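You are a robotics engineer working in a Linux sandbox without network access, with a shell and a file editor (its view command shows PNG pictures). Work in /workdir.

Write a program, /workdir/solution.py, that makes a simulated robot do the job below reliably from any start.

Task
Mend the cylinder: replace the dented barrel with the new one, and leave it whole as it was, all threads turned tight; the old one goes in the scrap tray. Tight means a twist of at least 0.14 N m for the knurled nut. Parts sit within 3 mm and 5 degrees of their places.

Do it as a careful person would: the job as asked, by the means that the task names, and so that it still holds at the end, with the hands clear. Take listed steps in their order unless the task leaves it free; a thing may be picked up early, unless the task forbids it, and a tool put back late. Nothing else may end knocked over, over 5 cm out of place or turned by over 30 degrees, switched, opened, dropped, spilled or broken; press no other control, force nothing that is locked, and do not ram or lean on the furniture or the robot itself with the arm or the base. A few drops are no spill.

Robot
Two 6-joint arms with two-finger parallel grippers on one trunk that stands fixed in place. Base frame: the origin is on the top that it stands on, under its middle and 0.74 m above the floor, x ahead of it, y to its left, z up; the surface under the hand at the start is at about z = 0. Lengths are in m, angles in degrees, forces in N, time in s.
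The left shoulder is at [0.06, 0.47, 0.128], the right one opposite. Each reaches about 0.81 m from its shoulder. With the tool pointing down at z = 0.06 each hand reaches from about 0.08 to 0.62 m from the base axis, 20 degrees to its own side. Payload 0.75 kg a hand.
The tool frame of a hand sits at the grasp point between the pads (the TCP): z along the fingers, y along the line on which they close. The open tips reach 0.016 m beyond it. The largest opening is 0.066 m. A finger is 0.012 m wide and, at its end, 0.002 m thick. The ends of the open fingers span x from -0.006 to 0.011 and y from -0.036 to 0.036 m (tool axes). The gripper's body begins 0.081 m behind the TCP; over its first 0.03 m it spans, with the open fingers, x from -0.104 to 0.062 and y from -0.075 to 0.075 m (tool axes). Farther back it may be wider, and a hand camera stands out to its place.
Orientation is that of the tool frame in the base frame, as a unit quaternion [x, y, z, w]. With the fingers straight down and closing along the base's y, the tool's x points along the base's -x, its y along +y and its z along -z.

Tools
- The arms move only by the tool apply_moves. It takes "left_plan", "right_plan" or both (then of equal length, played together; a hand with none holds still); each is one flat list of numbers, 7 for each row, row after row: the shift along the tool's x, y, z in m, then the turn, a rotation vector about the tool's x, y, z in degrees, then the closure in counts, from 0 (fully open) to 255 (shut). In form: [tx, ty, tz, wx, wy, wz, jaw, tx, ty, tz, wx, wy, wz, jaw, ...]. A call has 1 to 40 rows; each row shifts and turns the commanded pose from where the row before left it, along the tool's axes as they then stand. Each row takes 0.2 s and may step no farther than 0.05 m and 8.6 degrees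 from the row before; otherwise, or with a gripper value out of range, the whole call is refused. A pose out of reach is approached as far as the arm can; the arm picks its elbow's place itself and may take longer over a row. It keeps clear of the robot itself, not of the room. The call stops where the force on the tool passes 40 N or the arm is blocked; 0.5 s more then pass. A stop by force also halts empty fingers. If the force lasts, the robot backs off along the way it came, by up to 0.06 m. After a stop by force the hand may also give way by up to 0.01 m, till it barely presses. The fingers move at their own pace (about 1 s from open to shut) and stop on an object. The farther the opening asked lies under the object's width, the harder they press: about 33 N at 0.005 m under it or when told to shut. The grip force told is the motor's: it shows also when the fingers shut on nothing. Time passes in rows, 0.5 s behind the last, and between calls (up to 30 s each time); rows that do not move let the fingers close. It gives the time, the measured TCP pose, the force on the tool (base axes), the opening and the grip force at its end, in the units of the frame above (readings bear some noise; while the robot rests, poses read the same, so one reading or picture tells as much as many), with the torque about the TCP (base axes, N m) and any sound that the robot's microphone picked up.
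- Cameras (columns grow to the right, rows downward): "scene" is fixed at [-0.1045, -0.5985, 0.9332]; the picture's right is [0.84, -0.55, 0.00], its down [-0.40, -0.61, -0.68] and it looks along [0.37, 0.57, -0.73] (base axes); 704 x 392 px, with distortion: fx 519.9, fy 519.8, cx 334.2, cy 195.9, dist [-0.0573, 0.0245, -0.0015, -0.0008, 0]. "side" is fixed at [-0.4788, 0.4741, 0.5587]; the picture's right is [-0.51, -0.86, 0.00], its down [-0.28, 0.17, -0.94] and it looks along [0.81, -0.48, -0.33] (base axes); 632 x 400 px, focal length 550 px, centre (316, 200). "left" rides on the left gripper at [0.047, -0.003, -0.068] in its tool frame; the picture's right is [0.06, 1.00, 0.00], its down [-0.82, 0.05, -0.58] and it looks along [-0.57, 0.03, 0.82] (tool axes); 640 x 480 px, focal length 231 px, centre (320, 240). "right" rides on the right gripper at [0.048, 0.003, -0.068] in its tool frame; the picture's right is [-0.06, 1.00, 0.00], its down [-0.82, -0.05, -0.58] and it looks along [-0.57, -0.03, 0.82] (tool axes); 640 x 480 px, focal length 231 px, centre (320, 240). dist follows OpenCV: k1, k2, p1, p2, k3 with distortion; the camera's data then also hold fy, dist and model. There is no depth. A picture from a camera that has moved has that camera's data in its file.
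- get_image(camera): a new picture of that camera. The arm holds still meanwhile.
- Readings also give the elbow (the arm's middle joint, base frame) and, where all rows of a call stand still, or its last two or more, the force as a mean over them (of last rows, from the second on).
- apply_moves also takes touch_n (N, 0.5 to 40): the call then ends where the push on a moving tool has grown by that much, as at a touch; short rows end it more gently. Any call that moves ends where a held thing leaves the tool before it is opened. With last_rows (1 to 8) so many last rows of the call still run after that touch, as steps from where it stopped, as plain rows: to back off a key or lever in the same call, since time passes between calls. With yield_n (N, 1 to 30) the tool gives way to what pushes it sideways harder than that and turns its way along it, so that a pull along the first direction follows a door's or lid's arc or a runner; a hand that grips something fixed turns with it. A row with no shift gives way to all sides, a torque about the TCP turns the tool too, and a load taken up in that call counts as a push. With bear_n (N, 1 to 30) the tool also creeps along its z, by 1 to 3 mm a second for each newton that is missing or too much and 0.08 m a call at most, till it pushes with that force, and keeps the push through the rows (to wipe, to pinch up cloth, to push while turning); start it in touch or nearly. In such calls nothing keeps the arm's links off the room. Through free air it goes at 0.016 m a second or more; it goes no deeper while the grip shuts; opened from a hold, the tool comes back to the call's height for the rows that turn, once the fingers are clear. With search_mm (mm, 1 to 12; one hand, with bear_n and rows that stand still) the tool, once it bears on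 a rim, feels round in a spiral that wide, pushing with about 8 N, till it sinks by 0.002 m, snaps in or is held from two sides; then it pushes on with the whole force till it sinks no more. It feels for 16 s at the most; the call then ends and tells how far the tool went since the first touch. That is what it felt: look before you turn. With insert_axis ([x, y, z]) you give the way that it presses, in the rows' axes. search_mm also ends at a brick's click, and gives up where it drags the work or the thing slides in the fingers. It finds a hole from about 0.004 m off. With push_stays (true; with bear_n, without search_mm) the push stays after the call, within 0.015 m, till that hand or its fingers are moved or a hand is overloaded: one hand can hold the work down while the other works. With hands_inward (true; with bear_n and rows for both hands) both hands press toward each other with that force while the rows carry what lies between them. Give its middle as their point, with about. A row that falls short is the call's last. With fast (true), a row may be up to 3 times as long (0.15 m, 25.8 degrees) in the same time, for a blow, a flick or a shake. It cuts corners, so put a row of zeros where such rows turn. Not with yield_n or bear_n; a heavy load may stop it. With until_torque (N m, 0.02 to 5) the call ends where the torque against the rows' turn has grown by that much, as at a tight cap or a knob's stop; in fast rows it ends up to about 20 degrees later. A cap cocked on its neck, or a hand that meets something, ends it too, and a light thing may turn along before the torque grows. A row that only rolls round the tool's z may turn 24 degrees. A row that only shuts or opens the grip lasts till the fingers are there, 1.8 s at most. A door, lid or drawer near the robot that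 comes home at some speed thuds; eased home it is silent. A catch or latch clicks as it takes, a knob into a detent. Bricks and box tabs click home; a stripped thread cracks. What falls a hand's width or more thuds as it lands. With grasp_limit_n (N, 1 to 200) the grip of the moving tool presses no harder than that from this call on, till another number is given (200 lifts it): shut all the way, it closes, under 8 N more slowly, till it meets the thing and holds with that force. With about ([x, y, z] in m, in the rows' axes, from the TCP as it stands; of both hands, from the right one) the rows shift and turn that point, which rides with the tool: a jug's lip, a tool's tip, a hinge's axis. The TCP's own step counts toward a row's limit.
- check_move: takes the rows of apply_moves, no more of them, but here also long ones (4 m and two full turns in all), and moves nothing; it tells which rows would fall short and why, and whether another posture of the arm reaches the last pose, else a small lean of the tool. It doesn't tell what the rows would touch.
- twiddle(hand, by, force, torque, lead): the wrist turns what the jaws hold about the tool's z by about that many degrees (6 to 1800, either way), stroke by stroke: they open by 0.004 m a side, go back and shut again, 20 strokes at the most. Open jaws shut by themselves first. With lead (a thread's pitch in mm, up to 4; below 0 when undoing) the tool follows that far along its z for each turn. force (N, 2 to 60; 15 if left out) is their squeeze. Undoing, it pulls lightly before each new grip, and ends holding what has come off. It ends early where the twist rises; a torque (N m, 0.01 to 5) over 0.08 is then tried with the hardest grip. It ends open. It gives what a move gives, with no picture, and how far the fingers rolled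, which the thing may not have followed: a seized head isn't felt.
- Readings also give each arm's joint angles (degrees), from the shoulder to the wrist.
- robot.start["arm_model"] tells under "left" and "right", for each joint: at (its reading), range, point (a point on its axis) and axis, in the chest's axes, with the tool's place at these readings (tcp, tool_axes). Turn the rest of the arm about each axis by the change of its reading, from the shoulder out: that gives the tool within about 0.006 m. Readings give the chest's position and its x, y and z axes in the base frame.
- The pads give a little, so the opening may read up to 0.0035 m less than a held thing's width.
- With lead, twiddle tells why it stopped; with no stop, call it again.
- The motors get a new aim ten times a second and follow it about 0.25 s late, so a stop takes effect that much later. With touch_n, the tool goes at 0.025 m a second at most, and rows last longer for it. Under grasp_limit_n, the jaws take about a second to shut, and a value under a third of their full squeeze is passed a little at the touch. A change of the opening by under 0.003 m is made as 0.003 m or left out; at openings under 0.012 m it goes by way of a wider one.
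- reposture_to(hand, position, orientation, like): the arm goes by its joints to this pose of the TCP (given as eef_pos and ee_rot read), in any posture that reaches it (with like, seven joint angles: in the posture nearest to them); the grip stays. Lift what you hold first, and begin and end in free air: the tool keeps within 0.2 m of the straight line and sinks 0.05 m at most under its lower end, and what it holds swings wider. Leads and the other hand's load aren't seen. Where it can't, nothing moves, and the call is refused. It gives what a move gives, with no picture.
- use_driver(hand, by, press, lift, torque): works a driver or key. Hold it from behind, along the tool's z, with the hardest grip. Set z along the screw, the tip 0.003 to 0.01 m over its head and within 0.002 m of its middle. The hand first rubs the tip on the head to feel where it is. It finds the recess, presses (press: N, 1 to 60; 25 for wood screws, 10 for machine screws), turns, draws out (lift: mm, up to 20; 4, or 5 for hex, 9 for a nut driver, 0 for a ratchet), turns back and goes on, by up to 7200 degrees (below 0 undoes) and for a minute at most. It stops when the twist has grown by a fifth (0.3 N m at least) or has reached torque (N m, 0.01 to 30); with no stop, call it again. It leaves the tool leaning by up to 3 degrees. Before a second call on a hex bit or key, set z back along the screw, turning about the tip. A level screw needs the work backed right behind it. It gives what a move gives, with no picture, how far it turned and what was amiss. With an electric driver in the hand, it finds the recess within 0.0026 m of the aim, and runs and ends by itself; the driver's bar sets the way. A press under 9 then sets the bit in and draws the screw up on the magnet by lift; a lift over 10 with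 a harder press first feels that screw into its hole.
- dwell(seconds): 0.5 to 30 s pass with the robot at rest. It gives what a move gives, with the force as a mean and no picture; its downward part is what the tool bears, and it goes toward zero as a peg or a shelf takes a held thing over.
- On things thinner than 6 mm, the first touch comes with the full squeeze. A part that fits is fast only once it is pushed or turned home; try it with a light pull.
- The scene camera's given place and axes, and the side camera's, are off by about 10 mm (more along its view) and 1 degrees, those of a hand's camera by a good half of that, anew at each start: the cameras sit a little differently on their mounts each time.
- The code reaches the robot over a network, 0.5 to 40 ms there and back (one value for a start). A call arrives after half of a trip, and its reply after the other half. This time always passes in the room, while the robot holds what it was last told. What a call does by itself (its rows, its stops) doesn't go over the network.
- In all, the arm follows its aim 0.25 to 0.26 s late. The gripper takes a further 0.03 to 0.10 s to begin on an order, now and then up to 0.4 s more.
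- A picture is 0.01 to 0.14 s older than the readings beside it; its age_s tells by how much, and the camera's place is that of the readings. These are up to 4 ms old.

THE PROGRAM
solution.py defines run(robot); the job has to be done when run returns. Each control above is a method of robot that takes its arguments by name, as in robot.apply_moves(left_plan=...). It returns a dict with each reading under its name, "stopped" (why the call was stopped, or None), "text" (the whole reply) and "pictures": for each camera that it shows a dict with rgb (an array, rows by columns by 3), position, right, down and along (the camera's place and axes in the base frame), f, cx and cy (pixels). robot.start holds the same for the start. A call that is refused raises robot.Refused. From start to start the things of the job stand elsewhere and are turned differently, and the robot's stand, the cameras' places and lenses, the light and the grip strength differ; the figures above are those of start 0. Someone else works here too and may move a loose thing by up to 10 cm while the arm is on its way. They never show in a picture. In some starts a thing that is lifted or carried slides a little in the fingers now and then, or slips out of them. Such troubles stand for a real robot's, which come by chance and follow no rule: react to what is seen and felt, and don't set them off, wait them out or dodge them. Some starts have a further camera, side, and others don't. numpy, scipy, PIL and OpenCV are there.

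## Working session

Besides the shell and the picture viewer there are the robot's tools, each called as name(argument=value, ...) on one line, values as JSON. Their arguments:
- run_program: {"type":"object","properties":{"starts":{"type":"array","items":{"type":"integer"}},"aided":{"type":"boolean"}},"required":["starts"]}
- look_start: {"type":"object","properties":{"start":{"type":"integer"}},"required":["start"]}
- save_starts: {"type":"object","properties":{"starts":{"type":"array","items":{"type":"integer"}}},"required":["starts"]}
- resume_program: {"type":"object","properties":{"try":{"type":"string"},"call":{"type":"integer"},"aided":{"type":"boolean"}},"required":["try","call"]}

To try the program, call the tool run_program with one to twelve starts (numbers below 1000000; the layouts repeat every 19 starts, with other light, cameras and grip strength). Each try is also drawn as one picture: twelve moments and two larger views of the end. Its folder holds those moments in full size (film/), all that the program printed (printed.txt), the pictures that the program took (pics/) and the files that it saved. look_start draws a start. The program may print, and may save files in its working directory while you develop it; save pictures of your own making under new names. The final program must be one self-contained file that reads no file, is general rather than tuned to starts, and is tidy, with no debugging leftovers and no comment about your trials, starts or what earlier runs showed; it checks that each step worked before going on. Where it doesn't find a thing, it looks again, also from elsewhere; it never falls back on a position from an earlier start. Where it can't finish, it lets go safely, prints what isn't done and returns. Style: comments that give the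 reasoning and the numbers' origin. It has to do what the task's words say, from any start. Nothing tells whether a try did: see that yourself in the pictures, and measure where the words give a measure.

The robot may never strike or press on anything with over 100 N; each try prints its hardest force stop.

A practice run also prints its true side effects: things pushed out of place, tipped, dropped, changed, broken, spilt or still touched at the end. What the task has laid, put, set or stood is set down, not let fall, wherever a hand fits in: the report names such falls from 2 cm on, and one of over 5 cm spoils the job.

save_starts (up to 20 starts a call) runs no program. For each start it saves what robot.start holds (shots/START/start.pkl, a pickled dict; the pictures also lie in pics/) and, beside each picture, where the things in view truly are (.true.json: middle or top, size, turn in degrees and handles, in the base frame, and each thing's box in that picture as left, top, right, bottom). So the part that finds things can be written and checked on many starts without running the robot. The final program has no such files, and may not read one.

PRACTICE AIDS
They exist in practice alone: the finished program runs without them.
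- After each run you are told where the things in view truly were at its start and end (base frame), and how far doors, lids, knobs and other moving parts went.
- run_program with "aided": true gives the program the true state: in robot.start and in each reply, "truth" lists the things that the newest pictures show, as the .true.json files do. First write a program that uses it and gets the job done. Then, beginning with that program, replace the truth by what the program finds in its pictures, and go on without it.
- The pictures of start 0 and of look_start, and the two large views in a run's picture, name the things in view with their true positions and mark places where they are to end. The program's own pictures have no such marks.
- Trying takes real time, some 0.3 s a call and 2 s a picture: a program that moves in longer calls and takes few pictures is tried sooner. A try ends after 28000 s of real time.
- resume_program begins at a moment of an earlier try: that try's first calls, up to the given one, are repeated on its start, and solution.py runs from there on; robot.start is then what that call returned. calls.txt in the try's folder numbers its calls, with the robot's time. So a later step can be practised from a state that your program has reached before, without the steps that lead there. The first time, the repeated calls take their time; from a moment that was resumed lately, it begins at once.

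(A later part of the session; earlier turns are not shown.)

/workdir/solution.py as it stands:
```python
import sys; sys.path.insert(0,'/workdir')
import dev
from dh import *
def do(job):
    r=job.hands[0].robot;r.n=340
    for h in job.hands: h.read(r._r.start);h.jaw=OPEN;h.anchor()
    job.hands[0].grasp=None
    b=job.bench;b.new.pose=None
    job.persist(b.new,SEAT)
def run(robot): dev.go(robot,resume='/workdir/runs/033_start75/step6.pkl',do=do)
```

```bash
cd /workdir && cat src/p6_plan.py
```

```text
# ---------------------------------------------------------------- choosing grasps, spots and routes

TURNS = np.arange(0, 360, 3)
SPINS = np.array([spin(turn) for turn in TURNS])
MARGINS = {0: math.inf, 5: 4.0, 10: 3.0, 20: 1.0, 30: 0.3}   # what it costs to come nearer than so many mm to anything

# The gripper from the front is a cross (data sheet and pictures of it), here as boxes between two corners: the rail,
# the bar and wrist behind it, the camera on one side and a spare housing on the other.
BOXES = np.array([[(-22, -75, -110), (22, 75, -72)], [(-35, -39, -230), (35, 39, -85)],
                  [(35, -15, -125), (66, 15, -54)], [(-104, -22, -125), (-35, 22, -96)]]) * MM


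def lattice(xs, ys, zs):
    return np.array([(x, y, z) for x in xs for y in ys for z in zs])


def box_points(low, high):
    """Points over a box's front, and down its four long edges."""
    xs, ys, zs = [np.linspace(a, b, 1 + math.ceil((b - a) / 0.016)) for a, b in zip(low, high)]
    return np.r_[lattice(xs, ys, zs[-1:]), lattice(xs[[0, -1]], ys[[0, -1]], zs[:-1:2])]


BODY = np.concatenate([box_points(*box) for box in BOXES])
FINGER = np.r_[lattice((-2, 8), (0, 2), [16]), lattice((-8, 12), (0, 9), [0]), lattice((-14, 15), (2, 16), [-17]),
               lattice((-21, 0, 22), (4, 19), [-30]), lattice((-27, -9, 9, 27), (6, 21), [-43])] * MM
ROD_POINTS = lattice((-23, 23), (-23, 23), range(BARREL_SEAT, ROD_TOP + 1, 20)) * MM


def hand_points(gap):
    finger = FINGER + [0, gap / 2, 0]
    return np.r_[finger, finger * [1, -1, 1], BODY]


def carried(tools, points):
    return points @ tools[:, :3, :3].transpose(0, 2, 1) + tools[:, None, :3, 3]


def padded(skyline, mm):
    heights = grow(skyline, mm * MM)
    return heights + (heights > 0.005) * min(mm, 15) * MM


def headroom(skyline, points):
    """How far each set of points could sink before one of them meets the skyline."""
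    return (points[..., 2] - skyline[cell_of(points)]).min(1)


def wrist_from_shoulder(hand, tools):
    return tools[:, :3, 3] - hand.hand_length * tools[:, :3, 2] - hand.shoulder


def wrist_angles(hand, tools, wrist):
    """The sine of the angle by which the fingers point below the forearm, and about what the last two joints read, in degrees.

    Upper arm and forearm are about equally long.
    """
    out = np.linalg.norm(wrist[:, :2], axis=1)
    slant = np.arctan2(wrist[:, 2], out) - np.arccos(np.minimum(np.linalg.norm(wrist, axis=1) / hand.arm_length, 1))
    forearm = np.c_[wrist[:, :2] * (np.cos(slant) / out)[:, None], np.sin(slant)]
    hinge = np.cross(forearm, tools[:, :3, 2])
    bend = (hinge * np.cross(UP, wrist)).sum(1) / out
    pitch = np.arctan2(np.linalg.norm(hinge, axis=1), (forearm * tools[:, :3, 2]).sum(1))
    roll = np.arctan2((hinge * tools[:, :3, 0]).sum(1), (hinge * tools[:, :3, 1]).sum(1))
    return bend, np.degrees(pitch), abs(np.degrees(roll))


class Planner:
    """Plans for one part on the bench as it now stands. A grasp is the tool's pose in the part's frame."""

    def __init__(self, bench, part=None):
        self.bench, self.part = bench, part
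        self.skyline = bench.skyline(without=part)
        # The map is too coarse for grasps close beside the rods, so their distance is reckoned apart.
        no_rods = np.where(self.skyline == ROD_TOP * MM, BARREL_SEAT * MM, self.skyline)
        self.padded = {mm: padded(no_rods, mm) for mm in MARGINS}

    def costs(self, hand, T, mounted, grasp):
        """How awkward each of TURNS is for holding the part at T and lifting it clear."""
        part = self.part
        tools = T @ SPINS @ grasp.pose
        wrist = wrist_from_shoulder(hand, tools)
        lifted = wrist + part.way_out(T, mounted) * UP
        slack = hand.arm_length - np.linalg.norm(lifted, axis=1)
        (bend, _, roll), pitch = wrist_angles(hand, tools, wrist), wrist_angles(hand, tools, lifted)[1]
        # Where the hand comes into line with the forearm, the wrist's joints have to whirl round.
        cost = np.maximum(0.05 - slack, 0) / 0.015 + roll / 150 + 6 * np.maximum(0.45 - bend, 0)
        fit = (slack > 0.012) & (roll < 158) & (pitch < 120) & (bend > 0.2) & (np.linalg.norm(wrist[:, :2], axis=1) > 0.16)
        fit &= hand.waist_for(wrist) < WAIST - math.radians(0.3 if mounted and part.play else 0.8)
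        if part.square or mounted and not part.play:
            fit &= (TURNS % 90 == 0) & (not grasp.by_wall)
        if tip_of(T) == 90:
            # The fingers close on the level; round a barrel they may slant by 30 degrees and still pass it on their way down.
            slant = abs(tools[:, 2, 1])
            fit &= (slant < (0.51 if part.tube else 0.07 if part.square else 0.03)) & (tools[:, 2, 2] < -0.6)
            cost += 8 * slant
        # What has failed from one side is rather tried from another.
        cost += 1.5 * sum(tools[:, :3, 0] @ tried > 0.94 for tried in part.tried)
        cost[~fit], tools = math.inf, tools[fit]
        if not fit.any():
            return cost
        # Squared up to the cylinder, the fingers pass between the rods more closely than the map can tell.
        points = carried(tools, BODY if mounted else hand_points(grasp.opening))
        body, tips = points[:, -len(BODY):, 2].min(1), points[..., 2].min(1) - part.span(T)[0]
        own_base = np.linalg.norm(points[..., :2] - hand.shoulder[:2], axis=2).min(1) < 0.085
        cost[fit] += np.select([own_base | (body < 5 * MM) | (tips < 1 * MM) & (not mounted), body < 15 * MM], [math.inf, 1.5])
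        for mm, price in MARGINS.items():
            cost[fit] += np.where(headroom(self.padded[mm], points) < 0, price, 0)
        rods = ((move(self.bench.stand, ROD_POINTS) - tools[:, None, :3, 3]) @ tools[:, :3, :3])[:, :, None]
        gap = np.linalg.norm(np.maximum(np.maximum(BOXES[:, 0] - rods, rods - BOXES[:, 1]), 0), axis=3).min((1, 2)) - 3 * MM
        cost[fit] += np.where(gap < 2.5 * MM, math.inf, np.maximum(0.04 / np.maximum(gap, MM) - 1.3, 0))
        return cost

    def placing(self, hand, grasp, turn, goals):
        """The cost and the pose of the best way to put the part at one of the goals; the cover keeps its turn."""
        best = (math.inf, None)
        for rank, goal in enumerate(goals):
            if 0.04 * rank < best[0]:
                cost = self.costs(hand, goal, goal is self.part.seat, grasp) + 0.04 * rank
                k = turn // 3 if self.part.square and not tip_of(self.part.pose) else cost.argmin()
                best = min(best, (cost[k], goal @ SPINS[k]), key=first)
        return best

    def takings(self, hands, T, mounted):
        """The ways to take the part from T as (cost, hand, turn, grasp), the best first."""
        ways = []
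        for rank, hand in enumerate(hands):
            for grasp in self.part.grasps(T, mounted):
                cost = self.costs(hand, T, mounted, grasp) + grasp.price + rank
                ways += [(cost[k], hand, TURNS[k], grasp) for k in np.argsort(cost)[:4 if self.part.square else 1] if cost[k] < math.inf]
        return sorted(ways, key=first)

    def best_of(self, ways, goals):
        """The way of taking that is cheapest together with putting the part at one of the goals."""
        best = (math.inf, None, None, None)
        for cost, hand, turn, grasp in ways:
            if cost < best[0]:
                best = min(best, (cost + self.placing(hand, grasp, turn, goals)[0], hand, turn, grasp), key=first)
        return best

    def spots(self, hands, near, count, spacing, in_tray=False):
        """Places where the part can stand with room for the fingers: in the parts tray, or else those nearest to a point."""
        bench, part = self.bench, self.part
        free = CELL * ndimage.distance_transform_edt(self.skyline < 0.005) > part.radius + 0.026
        free &= CELL * ndimage.distance_transform_edt(self.skyline < 0.1) > 0.085
        free &= np.any([(abs(footprint(pose(hand.shoulder), 0, 0) - 0.36) < 0.17)
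                        & (hand.waist_for(CELLS - hand.shoulder[:2]) < WAIST - math.radians(2)) for hand in hands], axis=0)
        spots, distance = [], footprint(pose(near), 0, 0)
        if in_tray and bench.parts_tray.pose is not None:
            slots = [bench.parts_tray.pose @ shift(1.35 * x * MM, 1.2 * y * MM) for x, y in CORNERS]
            spots = [T for T in slots if free[cell_of(T[:3, 3])]]
        free &= (bench.floors() == 0) & (not spots)
        while free.any() and len(spots) < count:
            spots.append(shift(*CELLS.reshape(-1, 2)[np.where(free, distance, math.inf).argmin()]) @ spin(heading(part.seat)))
            free &= footprint(spots[-1], 0, 0) > spacing
        return [bench.on_floor(part, T) for T in spots]

    def transfer(self, hands, ways, goals):
        """The hand, turn and grasp for the next leg, and that leg's goals: a stop on the way, if no one grasp serves both ends."""
        part = self.part
        best = self.righting(hands, ways) if tip_of(part.pose) else (*self.best_of(ways, goals), goals)
        for rank, stop in enumerate(self.spots(hands, part.middle, 80, 0.03) if best[0] > 6 and not tip_of(part.pose) else []):
            cost, *leg = self.best_of(ways, [stop])
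            cost += 1 + 0.03 * rank
            if cost + 0.5 < best[0]:
                best = min(best, (cost + self.best_of(self.takings(hands, stop, False), goals[:3])[0], *leg, [stop]), key=first)
        if best[1] is None:
            raise Trouble(f"no hand can move the {part.name} from where it is")
        return best[1:]

    def righting(self, hands, ways):
        """A fallen part gets a quarter turn: taken with the hand 45 degrees to one side, put down with it 45 to the other.

        Where there is no room for that, it is first laid somewhere else.
        """
        part, best = self.part, (math.inf, None)
        spots = self.spots(hands, part.middle, 24, 0.04)
        for tip, price in ((tip_of(part.pose) - 90, 0), (tip_of(part.pose), 4)):
            # A grasp that serves for a quarter turn leans 45 degrees from the part's axis at one end of it and 135 at the other.
            suited = [way for way in ways if way[3].tilt < tip + 46]
            for rank, spot in enumerate(spots):
                for yaw in range(0, 360, 30) if tip == 90 else [0]:
                    stop = about(move(spot, part.centre), spin(yaw) @ tipped(tip)) @ spot
                    stop = shift(z=-part.span(stop)[0]) @ stop
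                    cost, *leg = self.best_of(suited, [stop])
                    cost += price + 0.05 * rank
                    if cost + 1 < best[0]:
                        onward = [way[0] for way in self.takings(hands, stop, False) if tip == 0 or way[3].tilt < tip - 44]
                        best = min(best, (cost + min(onward, default=math.inf), *leg, [stop]), key=first)
        return best

    def rolling(self, hands):
        """A fallen part that no hand can get round is rolled into the open under the shut fingertips, as one rolls a pencil.

        Returns the hand, its grasp and its poses, which carry the tips from 35 degrees behind the crest to as far before it.
        """
        part, best = self.part, (math.inf, None)
        radius, angles = part.width / 2, np.radians(np.linspace(-35, 35, 12))
        for side in (1, -1) if lean(part.pose) > 82 and not part.square else ():
            way = side * radius * np.cross(part.pose[:3, 2], UP)
            tips = part.middle + np.outer(angles - angles[0] + np.sin(angles), way) + np.outer(np.cos(angles), radius * UP)
            onward = math.inf
            for rolls in (1, 2, 3):
                there = pose(rolls * np.ptp(angles) * way) @ part.pose
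                if headroom(self.skyline, carried(there[None], part.hull))[0] < -5 * MM:
                    break
                onward = min([onward] + [taking[0] + 10 * rolls for taking in self.takings(hands, there, False)])
            for hand in hands if onward < math.inf else ():
                for tilt in range(-45, 46, 15):
                    grasp = Grasp(shift(z=tips[0, 2]) @ FLIP @ tipped(tilt) @ shift(-3 * MM, 0, -TIP), 0.0, 0.0)
                    cost = onward + abs(tilt) / 15 + sum(self.costs(hand, shift(*tip[:2]), False, grasp) for tip in tips[[0, -1]])
                    tool = shift(z=-tips[0, 2]) @ SPINS[cost.argmin()] @ grasp.pose
                    best = min(best, (cost.min(), hand, grasp, np.array([pose(tip) @ tool for tip in tips])), key=first)
        if best[1] is None:
            raise Trouble(f"no hand reaches the {part.name}")
        return best[1:]

    def route(self, hand, T):
        """Tool poses from over the hand's place to over T, high enough to clear everything yet within reach."""
        points = hand_points(hand.gap if hand.part else WIDEST)
        if hand.part:
            points = np.r_[points, move(hand.hold, hand.part.hull)]
        # Any loose thing may have been moved into the way.
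        skyline = np.maximum(padded(self.skyline, 20), TALL + 10 * MM)
        straight = hand.line_to(T, 0.02)
        share = np.linspace(0, 1, len(straight))
        inward = hand.shoulder[:2] - straight[:, :2, 3].mean(0)
        for bow in (0, 0.04, 0.08, 0.12, 0.16):
            tools = straight.copy()
            tools[:, :2, 3] += np.outer(4 * bow * share * (1 - share), inward / norm(inward))
            z, wrist = tools[:, 2, 3], wrist_from_shoulder(hand, tools)
            lowest = ndimage.maximum_filter1d(z - headroom(skyline, carried(tools, points)), 3)
            highest = z - wrist[:, 2] + np.sqrt(np.maximum((hand.arm_length - 0.004) ** 2 - (wrist[:, :2] ** 2).sum(1), 0))
            if (lowest < np.minimum(highest, 0.36)).all():
                tools[:, 2, 3] = np.maximum(np.minimum(np.maximum(z, lowest.max()), highest - 0.03), lowest)
                return tools
        raise Trouble(f"the {hand.name} hand has no clear way to {np.round(T[:3, 3], 3)}")
```

```bash
cd /workdir && cat src/p7_job.py
```

```text
# ---------------------------------------------------------------- the job

ASIDE, SCRAP, SEAT = "to one side", "into the scrap tray", "onto the cylinder"
# Where each hand looks over its half of the bench from: x, y to its own side, and its turn. HIGH clears the leaflet.
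LOOKOUTS, PARKING, HIGH = [(0.21, 0.07, 0), (0.19, 0.15, 150), (0.14, 0.24, -20), (0.28, 0.3, -45), (0.3, 0.14, 0)], (0.3, 0.47, 0), 0.32
SWING = 168                           # a stroke goes this far either way, of the wrist's 175 degrees
STROKE = 2 * SWING / 360 * MM         # how far one stroke moves a nut
HOVER = 4 * MM                        # how far over its guide a part is lined up
TIGHT = 0.14                          # N m, as asked; one reading of it scatters by 0.025
IDLE = 0.08                           # N m: what the wrist's friction reads while it turns a loose nut


def upright(x, y, z, yaw):
    return shift(x, y, z) @ spin(yaw) @ FLIP


class Job:
    def __init__(self, robot):
        self.hands = [Hand(robot, name) for name in ("right", "left")]   # the hand last used comes first
        self.bench, self.placed, self.parked = None, set(), set()
        self.steps, self.begun = [], False

    # -- getting about

    def fly_over(self, hand, T):
        """Up and across, each as a move of its own, so that the trailing arm cuts no corner."""
        tools = Planner(self.bench).route(hand, T)
        rise = tools[0][2, 3] - hand.tool[2, 3]
        if rise > 4 * MM:
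            # A tilted hand may have to give up some of its tilt on the way up, so its reach is not checked.
            hand.go_through([shift(z=z) @ hand.tool for z in np.linspace(0, rise, 1 + math.ceil(rise / 0.025))[1:]])
        # Only up here is there always room to set the fingers for the next grasp.
        if not hand.part and hand.jaw != hand.ajar:
            hand.set_jaw(hand.ajar)
        hand.go_through(tools[1:])
        return tools[-1][2, 3] - T[2, 3]

    def travel(self, hand, T):
        if abs(self.fly_over(hand, T)) > 4 * MM:
            hand.go(T)

    def go_high(self, hand, x, y, yaw):
        T = hand.base @ upright(x, y * hand.side, HIGH, yaw * hand.side)
        if hand.tool[2, 3] > HIGH - 0.025 or self.bench is None:
            hand.go(T, 0.035)
        else:
            self.travel(hand, T)

    def park(self, hand):
        if hand not in self.parked:
            self.go_high(hand, *PARKING)
            self.parked.add(hand)

    def use(self, hand):
        """Only one hand is over the work at a time."""
        self.hands.sort(key=lambda other: other is not hand)
        self.park(self.hands[1])
        self.parked.discard(hand)

    # -- looking

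    def look(self, hand):
        """A new view. It also brings up to date where the hand is, and how a held part sits in the fingers."""
        pic = hand.picture()
        if hand.part:
            self.check_hold(hand, pic)
        if hand in self.placed:
            hand.locate(pic, self.bench.landmarks(), View(hand, pic).hiding)
        else:
            self.place_hand(hand, pic)
        return View(hand, pic)

    def place_hand(self, hand, pic):
        """Tie a hand to the cylinder for the first time. The first hand to see it fixes where it stands on the map."""
        score, seen = recognise(View(hand, pic))
        if score < 0.68:
            return
        if self.bench is None:
            self.bench = Bench(shift(*move(seen, [0, 0, NUT_SEAT * MM])[:2]) @ spin(heading(seen)))
        if abs(wrap(heading(seen) - heading(self.bench.stand))) > 90:
            seen = seen @ spin(180)
        hand.correct(pic, self.bench.landmarks(), [], seen @ inv(self.bench.stand))
        self.placed.add(hand)

    def check_hold(self, hand, pic):
        """A held part can slide along the pads and pitch between them, but hardly move in any other way."""
        part = hand.part
        if not hand.grips:
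            raise Trouble(f"the {part.name} has slipped out of the fingers")
        spread = spread_of([2, 0.5, 2], [0.5, 2, 0.5])
        best = fit_thing(pic, hand.mount, part.shape, hand.hold, spread, pivot=np.eye(4))
        if best[0] < 0.85:
            slides = np.arange(-12, 12.1, 1.2) * MM
            holds = grid_of(slides, [0], slides, [0], np.arange(-20, 21, 2), [0]) @ hand.hold
            points, ways = visible_edges(pic, inv(hand.hold) @ hand.mount, [(part.shape, np.eye(4))])
            for hold in holds[np.argsort(-scan(pic, hand.mount, points[::2], ways[::2], holds, 2))[:3]]:
                score, hold = fit_thing(pic, hand.mount, part.shape, hold, spread, pivot=np.eye(4))
                best = max(best, (score - 0.03, hold), key=first)
        hand.hold_score = best[0]  #dev
        if best[0] > 0.55:
            hand.hold = best[1]

    def survey(self, hands):
        """Views from all lookouts of these hands; the trays and the map are brought up to date."""
        views = []
        for hand in list(hands):
            self.use(hand)
            own = []
            for lookout in 2 * LOOKOUTS:
                if len(own) < len(LOOKOUTS):
                    self.go_high(hand, *lookout)
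                    view = self.look(hand)
                    own += [view] * (hand in self.placed)
            if not own:
                raise Trouble(f"the {hand.name} camera does not find the cylinder")
            views += own
        self.bench.origin = twist(np.mean([untwist(hand.base) for hand in self.placed], axis=0))
        self.bench.scrap_tray.find(views)
        self.bench.parts_tray.find(views)
        self.bench.note(views)
        return views

    def confirm(self, part, view):
        """Make sure that a part shows where it was last seen; a nut may also be higher or lower on its thread."""
        guesses = [(T, 0) for T in [part.pose] + self.bench.seats(part, part.play)] if part.mounted else [(part.pose, 12)]
        score, T = max((self.bench.sight(view, part, *guess) for guess in guesses), key=first)
        part.score = score  #dev
        if score < 0.6:
            raise Missing(part, view)
        part.seen_at(T)

    def hunt(self, part, views=()):
        """Find a part that is not where it was: with the hand at work and, unless that leaves no doubt, also with the other."""
        views = list(views)
        for hand, needed in zip(list(self.hands), (SURE, LIKELY)):
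            views += self.survey([hand])
            T = self.bench.search(views, part, needed)
            if T is not None:
                part.seen_at(T)
                part.sought.append(part.middle)
                return self.inspect(part)
        raise Trouble(f"the {part.name} is nowhere to be seen")

    def inspect(self, part):
        """Only a close look tells for sure where a part is and which way up."""
        ways = self.takings(part)
        if ways:
            hand, turn, grasp = ways[0][1:]
            self.hover(hand, part, turn, grasp)
        else:
            hand, _, tools = Planner(self.bench, part).rolling(self.hands)
            self.use(hand)
            hand.grasp = None
            self.fly_over(hand, tools[0])
        view = self.look(hand)
        T = self.bench.search([view], part, 0.6, near=True)
        if T is None:
            raise Missing(part, view)
        part.seen_at(T)
        if ways:
            part.tried.pop()

    # -- taking and putting

    def takings(self, part):
        return Planner(self.bench, part).takings(self.hands, part.pose, part.mounted)

    def hover(self, hand, part, turn, grasp):
        """Go to where the part would be lifted to. Returns that height over the grasp, and the one at which the fingers just clear it."""
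        self.use(hand)
        tool = part.pose @ spin(turn) @ grasp.pose
        hand.grasp, hand.axis, part.turn = grasp, tool[:3, 2], turn
        part.tried.append(tool[:3, 0])
        over = part.span(part.pose)[1] - tool[2, 3] + TIP + 7 * MM
        height = max(part.way_out(part.pose, part.mounted), over)
        self.travel(hand, shift(z=height) @ tool)
        return height, over

    def reach_for(self, hand, part, turn, grasp):
        """Bring the open fingers round a part, looking at it on the way down."""
        planned, inside = part.pose, spin(turn) @ grasp.pose
        height, over = self.hover(hand, part, turn, grasp)
        while True:
            view = self.look(hand)
            self.confirm(part, view)
            off = norm(part.pose[:3, 3] - planned[:3, 3])
            if off > 15 * MM or off > 3 * MM and Planner(self.bench, part).costs(hand, part.pose, part.mounted, grasp)[turn // 3] == math.inf:
                raise Missing(part, view)
            if height < over + 10 * MM:
                break
            height = over
            hand.go(shift(z=height) @ part.pose @ inside, 0.012)
        hand.settle(shift(z=height) @ part.pose @ inside, 1.2 * MM, 4 * MM, 1.5)
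        if hand.feel_to(part.pose @ inside, 6 * MM) > 4 * MM:
            raise Trouble(f"the fingers touched something on their way to the {part.name}")
        hand.settle(part.pose @ inside, 0.7 * MM)

    def draw(self, hand, part, start):
        """Grip a part. If it is on the rods, returns whether it follows a light pull."""
        hand.set_jaw(SHUT)
        if not hand.grips:
            raise Trouble(f"the fingers did not close on the {part.name}")
        return not part.mounted or hand.feel_to(shift(z=12 * MM) @ start, 4 * MM) < 6 * MM

    def take(self, hand, part, turn, grasp):
        self.reach_for(hand, part, turn, grasp)
        inside, on_thread = spin(turn) @ grasp.pose, part.mounted and part.play
        # A nut that only rests on its rod can bind if it is turned back, so one that looks loose is pulled first.
        free = not (on_thread and part.rise < part.play - 1.5 * MM) and self.draw(hand, part, part.pose @ inside)
        if on_thread and not free:
            self.unscrew(hand, part)
            free = self.draw(hand, part, part.pose @ inside)
        if not free:
            raise Trouble(f"the {part.name} does not come off")
        hand.part, hand.hold, self.bench.lifted = part, inv(grasp.pose), part
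        part.tried, part.sought = [], []
        hand.go(shift(z=part.way_out(part.pose, part.mounted)) @ part.pose @ inside, 0.006 if part.mounted else 0.012)
        self.look(hand)

    def goals(self, part, where, hands):
        if where == SEAT:
            return [part.seat]
        if where == SCRAP:
            return [self.bench.on_floor(part, self.bench.scrap_tray.pose)]
        # On the arm's own side of the cylinder, and far enough from it for the gripper's body to turn.
        towards = (hands[0].shoulder - self.bench.stand[:3, 3]) * [1, 1, 0]
        return Planner(self.bench, part).spots(hands, self.bench.stand[:3, 3] + 0.17 * towards / norm(towards), 30, 0.02, part.play)

    def put(self, hand, where, stop=None):
        """Carry the held part to its place (or to a stop on the way there), lower it till it touches, and let go."""
        part, bench = hand.part, self.bench
        for _ in range(3):
            goals = stop or self.goals(part, where, [hand])
            # The hand makes up for a part's slide in the fingers, except in a quarter turn, which leaves it no room for that.
            grasp = hand.grasp if tip_of(part.pose) else Grasp(inv(hand.hold), hand.grasp.width, hand.grasp.opening)
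            goal = Planner(bench, part).placing(hand, grasp, part.turn, goals)[1]
            if goal is None:
                break
            if tip_of(part.pose):
                goal = bench.on_floor(part, goal @ grasp.pose @ hand.hold)
            mounted = goals[0] is part.seat
            self.travel(hand, shift(z=part.way_out(goal, mounted)) @ goal @ inv(hand.hold))
            if self.still_there(hand, goal) and (self.fit_on(hand, goal) if mounted else self.set_down(hand, goal)):
                return self.let_go(hand)
        raise Trouble(f"the {part.name} does not go {where}")

    def still_there(self, hand, goal):
        """Look, and if the goal is in a tray that has been moved, find that tray again."""
        view = self.look(hand)
        if all(tray.confirm(view) for tray in self.bench.trays() if tray.covers(goal)):
            return True
        self.survey([hand])
        return False

    def thread_on(self, hand, goal, level, within):
        """Line the held part up by eye just over a guide that ends at this level, and lower it 4 mm onto that."""
        crossing = shift(z=level - goal[2, 3]) @ goal
        hand.feel_to(shift(z=HOVER) @ crossing @ inv(hand.hold), 10 * MM)
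        for _ in range(4):
            self.look(hand)
            before = hand.q
            if hand.settle(hand.raised(crossing @ inv(hand.hold), HOVER), within, 1.5 * MM, 1.0, hand.hold) and norm(hand.q - before) < 0.02:
                break
        middle = hand.middle
        for depth in (4.5 * MM, 6 * MM):
            hand.dip(hand.held[2, 3] - level + depth)
            if hand.held[2, 3] < level - 2.5 * MM:
                return True
        hand.middle = middle
        return False

    def fit_on(self, hand, goal):
        """Each part has to find the rods' tips and, if it is a barrel, then the piston."""
        part = hand.part
        levels = [level * MM for level in (ROD_TOP, PISTON_TOP) if level * MM > goal[2, 3]]
        if not all(self.thread_on(hand, goal, level, (0.35 if part.play else 0.6) * MM) for level in levels):
            return False
        return part.play or hand.feel_to(shift(z=-1 * MM) @ goal @ inv(hand.hold), 5 * MM) < 3 * MM

    def set_down(self, hand, goal):
        hand.go(shift(z=15 * MM) @ goal @ inv(hand.hold), 0.006)
        if not self.still_there(hand, goal):
            return False
        hand.settle(shift(z=15 * MM) @ goal @ inv(hand.hold), 1.5 * MM, 4 * MM, 1.0, hand.hold)
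        if hand.feel_to(shift(z=-1.5 * MM) @ goal @ inv(hand.hold), 2.5 * MM) < 6 * MM:
            return True
        # Something lies there that the map did not know of.
        self.bench.bare &= footprint(goal, 0, 0) > 0.02
        return False

    def let_go(self, hand):
        part = hand.part
        part.seen_at(hand.held @ spin(-part.turn))
        hand.part = self.bench.lifted = None
        self.back_off(hand, part)

    def back_off(self, hand, part):
        """Open the fingers, rise till they are over the part, and see how it stands."""
        hand.set_jaw(hand.ajar)
        hand.go(shift(z=part.span(part.pose)[1] - hand.tool[2, 3] + TIP + 10 * MM) @ hand.tool, 0.008)
        self.confirm(part, self.look(hand))

    def roll_out(self, part):
        """Feel for a lying part's back with the shut fingertips, and roll it away from what is in the hand's way."""
        hand, grasp, tools = Planner(self.bench, part).rolling(self.hands)
        self.use(hand)
        hand.grasp = grasp
        self.travel(hand, shift(z=0.06) @ tools[0])
        self.look(hand)
        hand.go(shift(z=12 * MM) @ tools[0], 0.008)
        hand.settle(shift(z=12 * MM) @ tools[0], 1.2 * MM, 4 * MM, 1.5)
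        if hand.feel_to(shift(z=-2 * MM) @ tools[0], 2.5 * MM) < 8 * MM:
            hand.go_through(shift(z=hand.tool[2, 3] - tools[0, 2, 3] - 2 * MM) @ tools)
        hand.go(shift(z=0.04) @ hand.tool, 0.008)
        hand.grasp = None

    def arrived(self, part, where):
        if where == SEAT:
            return part.mounted and part.rise < part.play + 3 * MM
        if where == SCRAP:
            return self.bench.scrap_tray.covers(pose(part.middle), part.radius - 5 * MM) and part.span(part.pose)[0] < 10 * MM
        return part.pose[2, 2] > 0.999 and part.span(part.pose)[0] < 10 * MM

    def bring(self, part, where):
        """Move a part, in several legs if need be."""
        for _ in range(6):
            if self.arrived(part, where):
                return
            ways = self.takings(part)
            if not ways:
                self.roll_out(part)
                self.hunt(part)
                continue
            goals = self.goals(part, where, self.hands[:1] if part.play else self.hands)
            hand, turn, grasp, leg = Planner(self.bench, part).transfer(self.hands, ways, goals)
            self.take(hand, part, turn, grasp)
            self.put(hand, where, None if leg is goals else leg)
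        raise Trouble(f"the {part.name} does not stay where it is put")

    # -- the nuts

    def regrip(self, hand, nut, rise, roll):
        """Swing the opened fingers back round the nut, and centre them on it again."""
        hand.roll_to(roll, hand.ajar)
        axes = hand.tool[:3, :3]
        hand.settle(pose(move(nut.seat, (rise + nut.grip) * UP), rot(np.cross(axes[:, 2], hand.axis)) @ axes), 0.9 * MM, 2 * MM, 1.0)

    def unscrew(self, hand, nut):
        """Ends with the fingers as they came, and the nut resting loose on its rod. A turn too many does no harm."""
        roll = hand.roll
        for rise in np.arange(nut.rise - 1.5 * MM if nut.rise > 2 * MM else 0, nut.play + 0.45 * MM, STROKE):
            self.regrip(hand, nut, min(rise + STROKE / 2, nut.play), SWING)
            hand.roll_to(-SWING, SHUT)
            nut.pose = nut.seat @ shift(z=min(rise + STROKE, nut.play))
        self.regrip(hand, nut, nut.play, roll)

    def screw_down(self, hand, nut):
        """Quick strokes while the nut is well off its seat, then slow ones, which a rise in torque ends in time."""
        for rise in min(nut.rise, nut.play) - STROKE * np.arange(10):
            self.regrip(hand, nut, max(rise - STROKE / 2, 0), -SWING)
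            quick = rise > 1.8 * STROKE
            if hand.roll_to(SWING, SHUT, 23.9 if quick else 9, until_torque=0.12 if quick else 0.08):
                # The stop has left the arm's aim in doubt, and a grip that is off centre would pull sideways.
                hand.set_jaw(hand.ajar)
                hand.anchor()
                self.regrip(hand, nut, max(rise - STROKE / 2, 0), -20)
                if self.tighten(hand, nut):
                    return
        raise Trouble(f"{nut.name} does not come tight")

    def tighten(self, hand, nut):
        """Once the nut bears, each step of 3 degrees adds about 0.02 N m, so the thread gets little more than it needs."""
        hand.set_jaw(SHUT)
        twists, place = [0.0] * 8, hand.tool[:3, 3]
        # Pads that slip on the knurl walk off the nut.
        while hand.roll < SWING - 6 and hand.grips and norm(hand.tool[:3, 3] - place) < 3 * MM:
            hand.roll_to(hand.roll + (3 if np.mean(twists[-3:]) > 0.02 else 6), SHUT)
            twists.append(hand.torque - IDLE)
            nut.torques = twists[8:] + [norm(hand.tool[:3, 3] - place) * 100]  #dev
            # A weak grip slips a little sooner; a long run of readings then makes up for the smaller margin.
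            if np.mean(twists[-3:]) > TIGHT + 0.045 or np.mean(twists[-8:]) > TIGHT + 0.015:
                return hand.grips
        return False

    def fasten(self, nut):
        self.bring(nut, SEAT)
        ways = self.takings(nut)
        if not ways:
            raise Trouble(f"no hand reaches {nut.name}")
        hand, turn, grasp = ways[0][1:]
        self.reach_for(hand, nut, turn, grasp)
        self.screw_down(hand, nut)
        nut.pose = nut.seat
        self.back_off(hand, nut)
        if not nut.seated:
            self.inspect(nut)
        if not nut.seated:
            self.bring(nut, ASIDE)
            raise Trouble(f"{nut.name} jammed before it was down")

    # -- the whole

    def recover(self):
        """Set down what the hand still holds, or else draw the fingers up out of the work."""
        hand = self.hands[0]
        if hand.part and hand.grips:
            try:
                return self.put(hand, ASIDE, [hand.part.pose] if tip_of(hand.part.pose) else None)
            except Trouble:
                if hand.part and hand.grips:
                    raise
        lost, hand.part, self.bench.lifted = hand.part, None, None
        hand.set_jaw(hand.ajar)
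        if hand.tool[2, 3] < 0.21:
            hand.go(shift(z=0.02) @ hand.tool, 0.008)
        if lost:
            lost.pose, lost.mounted = None, False
            # A barrel may have landed on either end, so the old one's red band is no longer to be relied on.
            lost.shape = NEW_BARREL if lost.tube else lost.shape

    def persist(self, part, where):
        """Try a step till it works, finding the part anew after each mishap."""
        views = [] if part.pose is None else None
        for _ in range(8):
            try:
                if views is not None:
                    self.recover()
                    self.hunt(part, views)
                return self.fasten(part) if part.play and where == SEAT else self.bring(part, where)
            except MISHAPS as trouble:
                print(f"{trouble}; looking again")
                views = getattr(trouble, "views", [])
        raise Trouble(f"gave up on the {part.name}")

    def get_bearings(self):
        for hand in self.hands:
            hand.picture()
            hand.anchor()
        for _ in range(2):
            views = self.survey(self.hands)
            T = self.bench.search(views, self.bench.new, LIKELY, tips=[0])
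            if T is not None and self.bench.scrap_tray.pose is not None:
                self.bench.new.seen_at(T)
                self.hands.sort(key=lambda hand: norm(hand.shoulder - self.bench.stand[:3, 3]))
                return
        raise Trouble("the new barrel or the scrap tray is nowhere to be seen")

    def review(self):
        """Of all that the job has moved, only the dented barrel is still loose, so it may have been moved since."""
        old = self.bench.old
        hand = min(self.hands, key=lambda hand: norm(hand.shoulder - old.middle))
        score, T = max((self.bench.sight(view, old, old.pose, 12) for view in self.survey([hand])), key=first)
        old.pose = T if score > 0.6 else None
        self.persist(old, SCRAP)

    def mend(self):
        if self.bench is None:  #dev
            self.begin()  #dev
        while self.steps:
            self.persist(*self.steps[0])
            self.steps.pop(0)
        self.review()
        for hand in self.hands:
            self.park(hand)

    def begin(self):
        self.get_bearings()
        bench = self.bench
        self.steps = [(part, ASIDE) for part in bench.nuts + [bench.cover]] + [(bench.old, SCRAP)]
        self.steps += [(part, SEAT) for part in [bench.new, bench.cover] + bench.nuts]
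        self.begun = True

    def give_up(self):
        """Leave the hands empty and clear of the work. A part that can be taken nowhere is lowered where it is."""
        if self.bench is None:
            return
        hand = self.hands[0]
        with suppress(*MISHAPS):
            self.recover()
        if hand.part:
            with suppress(*MISHAPS):
                hand.feel_to(shift(z=-hand.part.span(hand.held)[0]) @ hand.tool, 3.5 * MM)
            with suppress(*MISHAPS):
                self.let_go(hand)
        for hand in self.hands:
            with suppress(*MISHAPS):
                self.park(hand)


def run(robot):
    job = Job(robot)
    try:
        job.begin()
        job.mend()
        print("The new barrel is in, all four nuts are tight, and the dented barrel is in the scrap tray.")
    except MISHAPS as trouble:
        job.give_up()
        left = "; ".join(f"{part.name} {where}" for part, where in job.steps)
        print(f"Cannot finish: {trouble}. Not done: {left or ('the last check' if job.begun else 'all of the job')}.")
```

```bash
cd /workdir && cat fakeall.py | head -40; cat runs/034_start100/solution.py; timeout 550 python3 fakeall.py 3 15 18 2>&1 | tail -20
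```

```text
import glob,re,subprocess,sys,os
best={}
for p in sorted(glob.glob('runs/0*_start*/step0.pkl')):
    best[int(re.search(r'start(\d+)',p).group(1))%19]=p
print(sorted(best))
for k in ([int(a) for a in sys.argv[1:]] or sorted(best)):
    r=subprocess.run(['python3','fake.py',best[k]],capture_output=True,text=True)
    log=open('/tmp/fk/log.txt').read().split('\n')
    takes=[' '.join(l.split()[3:]).split('(')[0] for l in log if ' TAKE' in l and 'barrel' in l]
    print(k,best[k],(r.stdout+r.stderr[-300:]).strip().replace('\n',' | ')[-300:],takes,flush=True)
import sys; sys.path.insert(0,'/workdir')
import dev
def run(robot): dev.go(robot)
[0, 1, 2, 3, 4, 5, 6, 7, 8, 9, 10, 11, 12, 13, 14, 15, 16, 17, 18]
3 runs/033_start60/step0.pkl done 528 960.0000000000608 ['dented barrel left turn 270 tilt 35 ', 'new barrel left turn 213 tilt 6 WALL ', 'new barrel left turn 216 tilt 0 ']
15 runs/034_start110/step0.pkl done 494 909.6000000000525 ['dented barrel left turn 270 tilt 0 ', 'new barrel left turn 297 tilt 6 ']
18 runs/033_start75/step0.pkl done 495 891.5000000000495 ['dented barrel left turn 270 tilt 25 ', 'new barrel left turn 237 tilt 0 ']
```

```bash
cd /workdir && cp runs/034_start100/solution.py solution.py && cat solution.py
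```

```text
import sys; sys.path.insert(0,'/workdir')
import dev
def run(robot): dev.go(robot)
```

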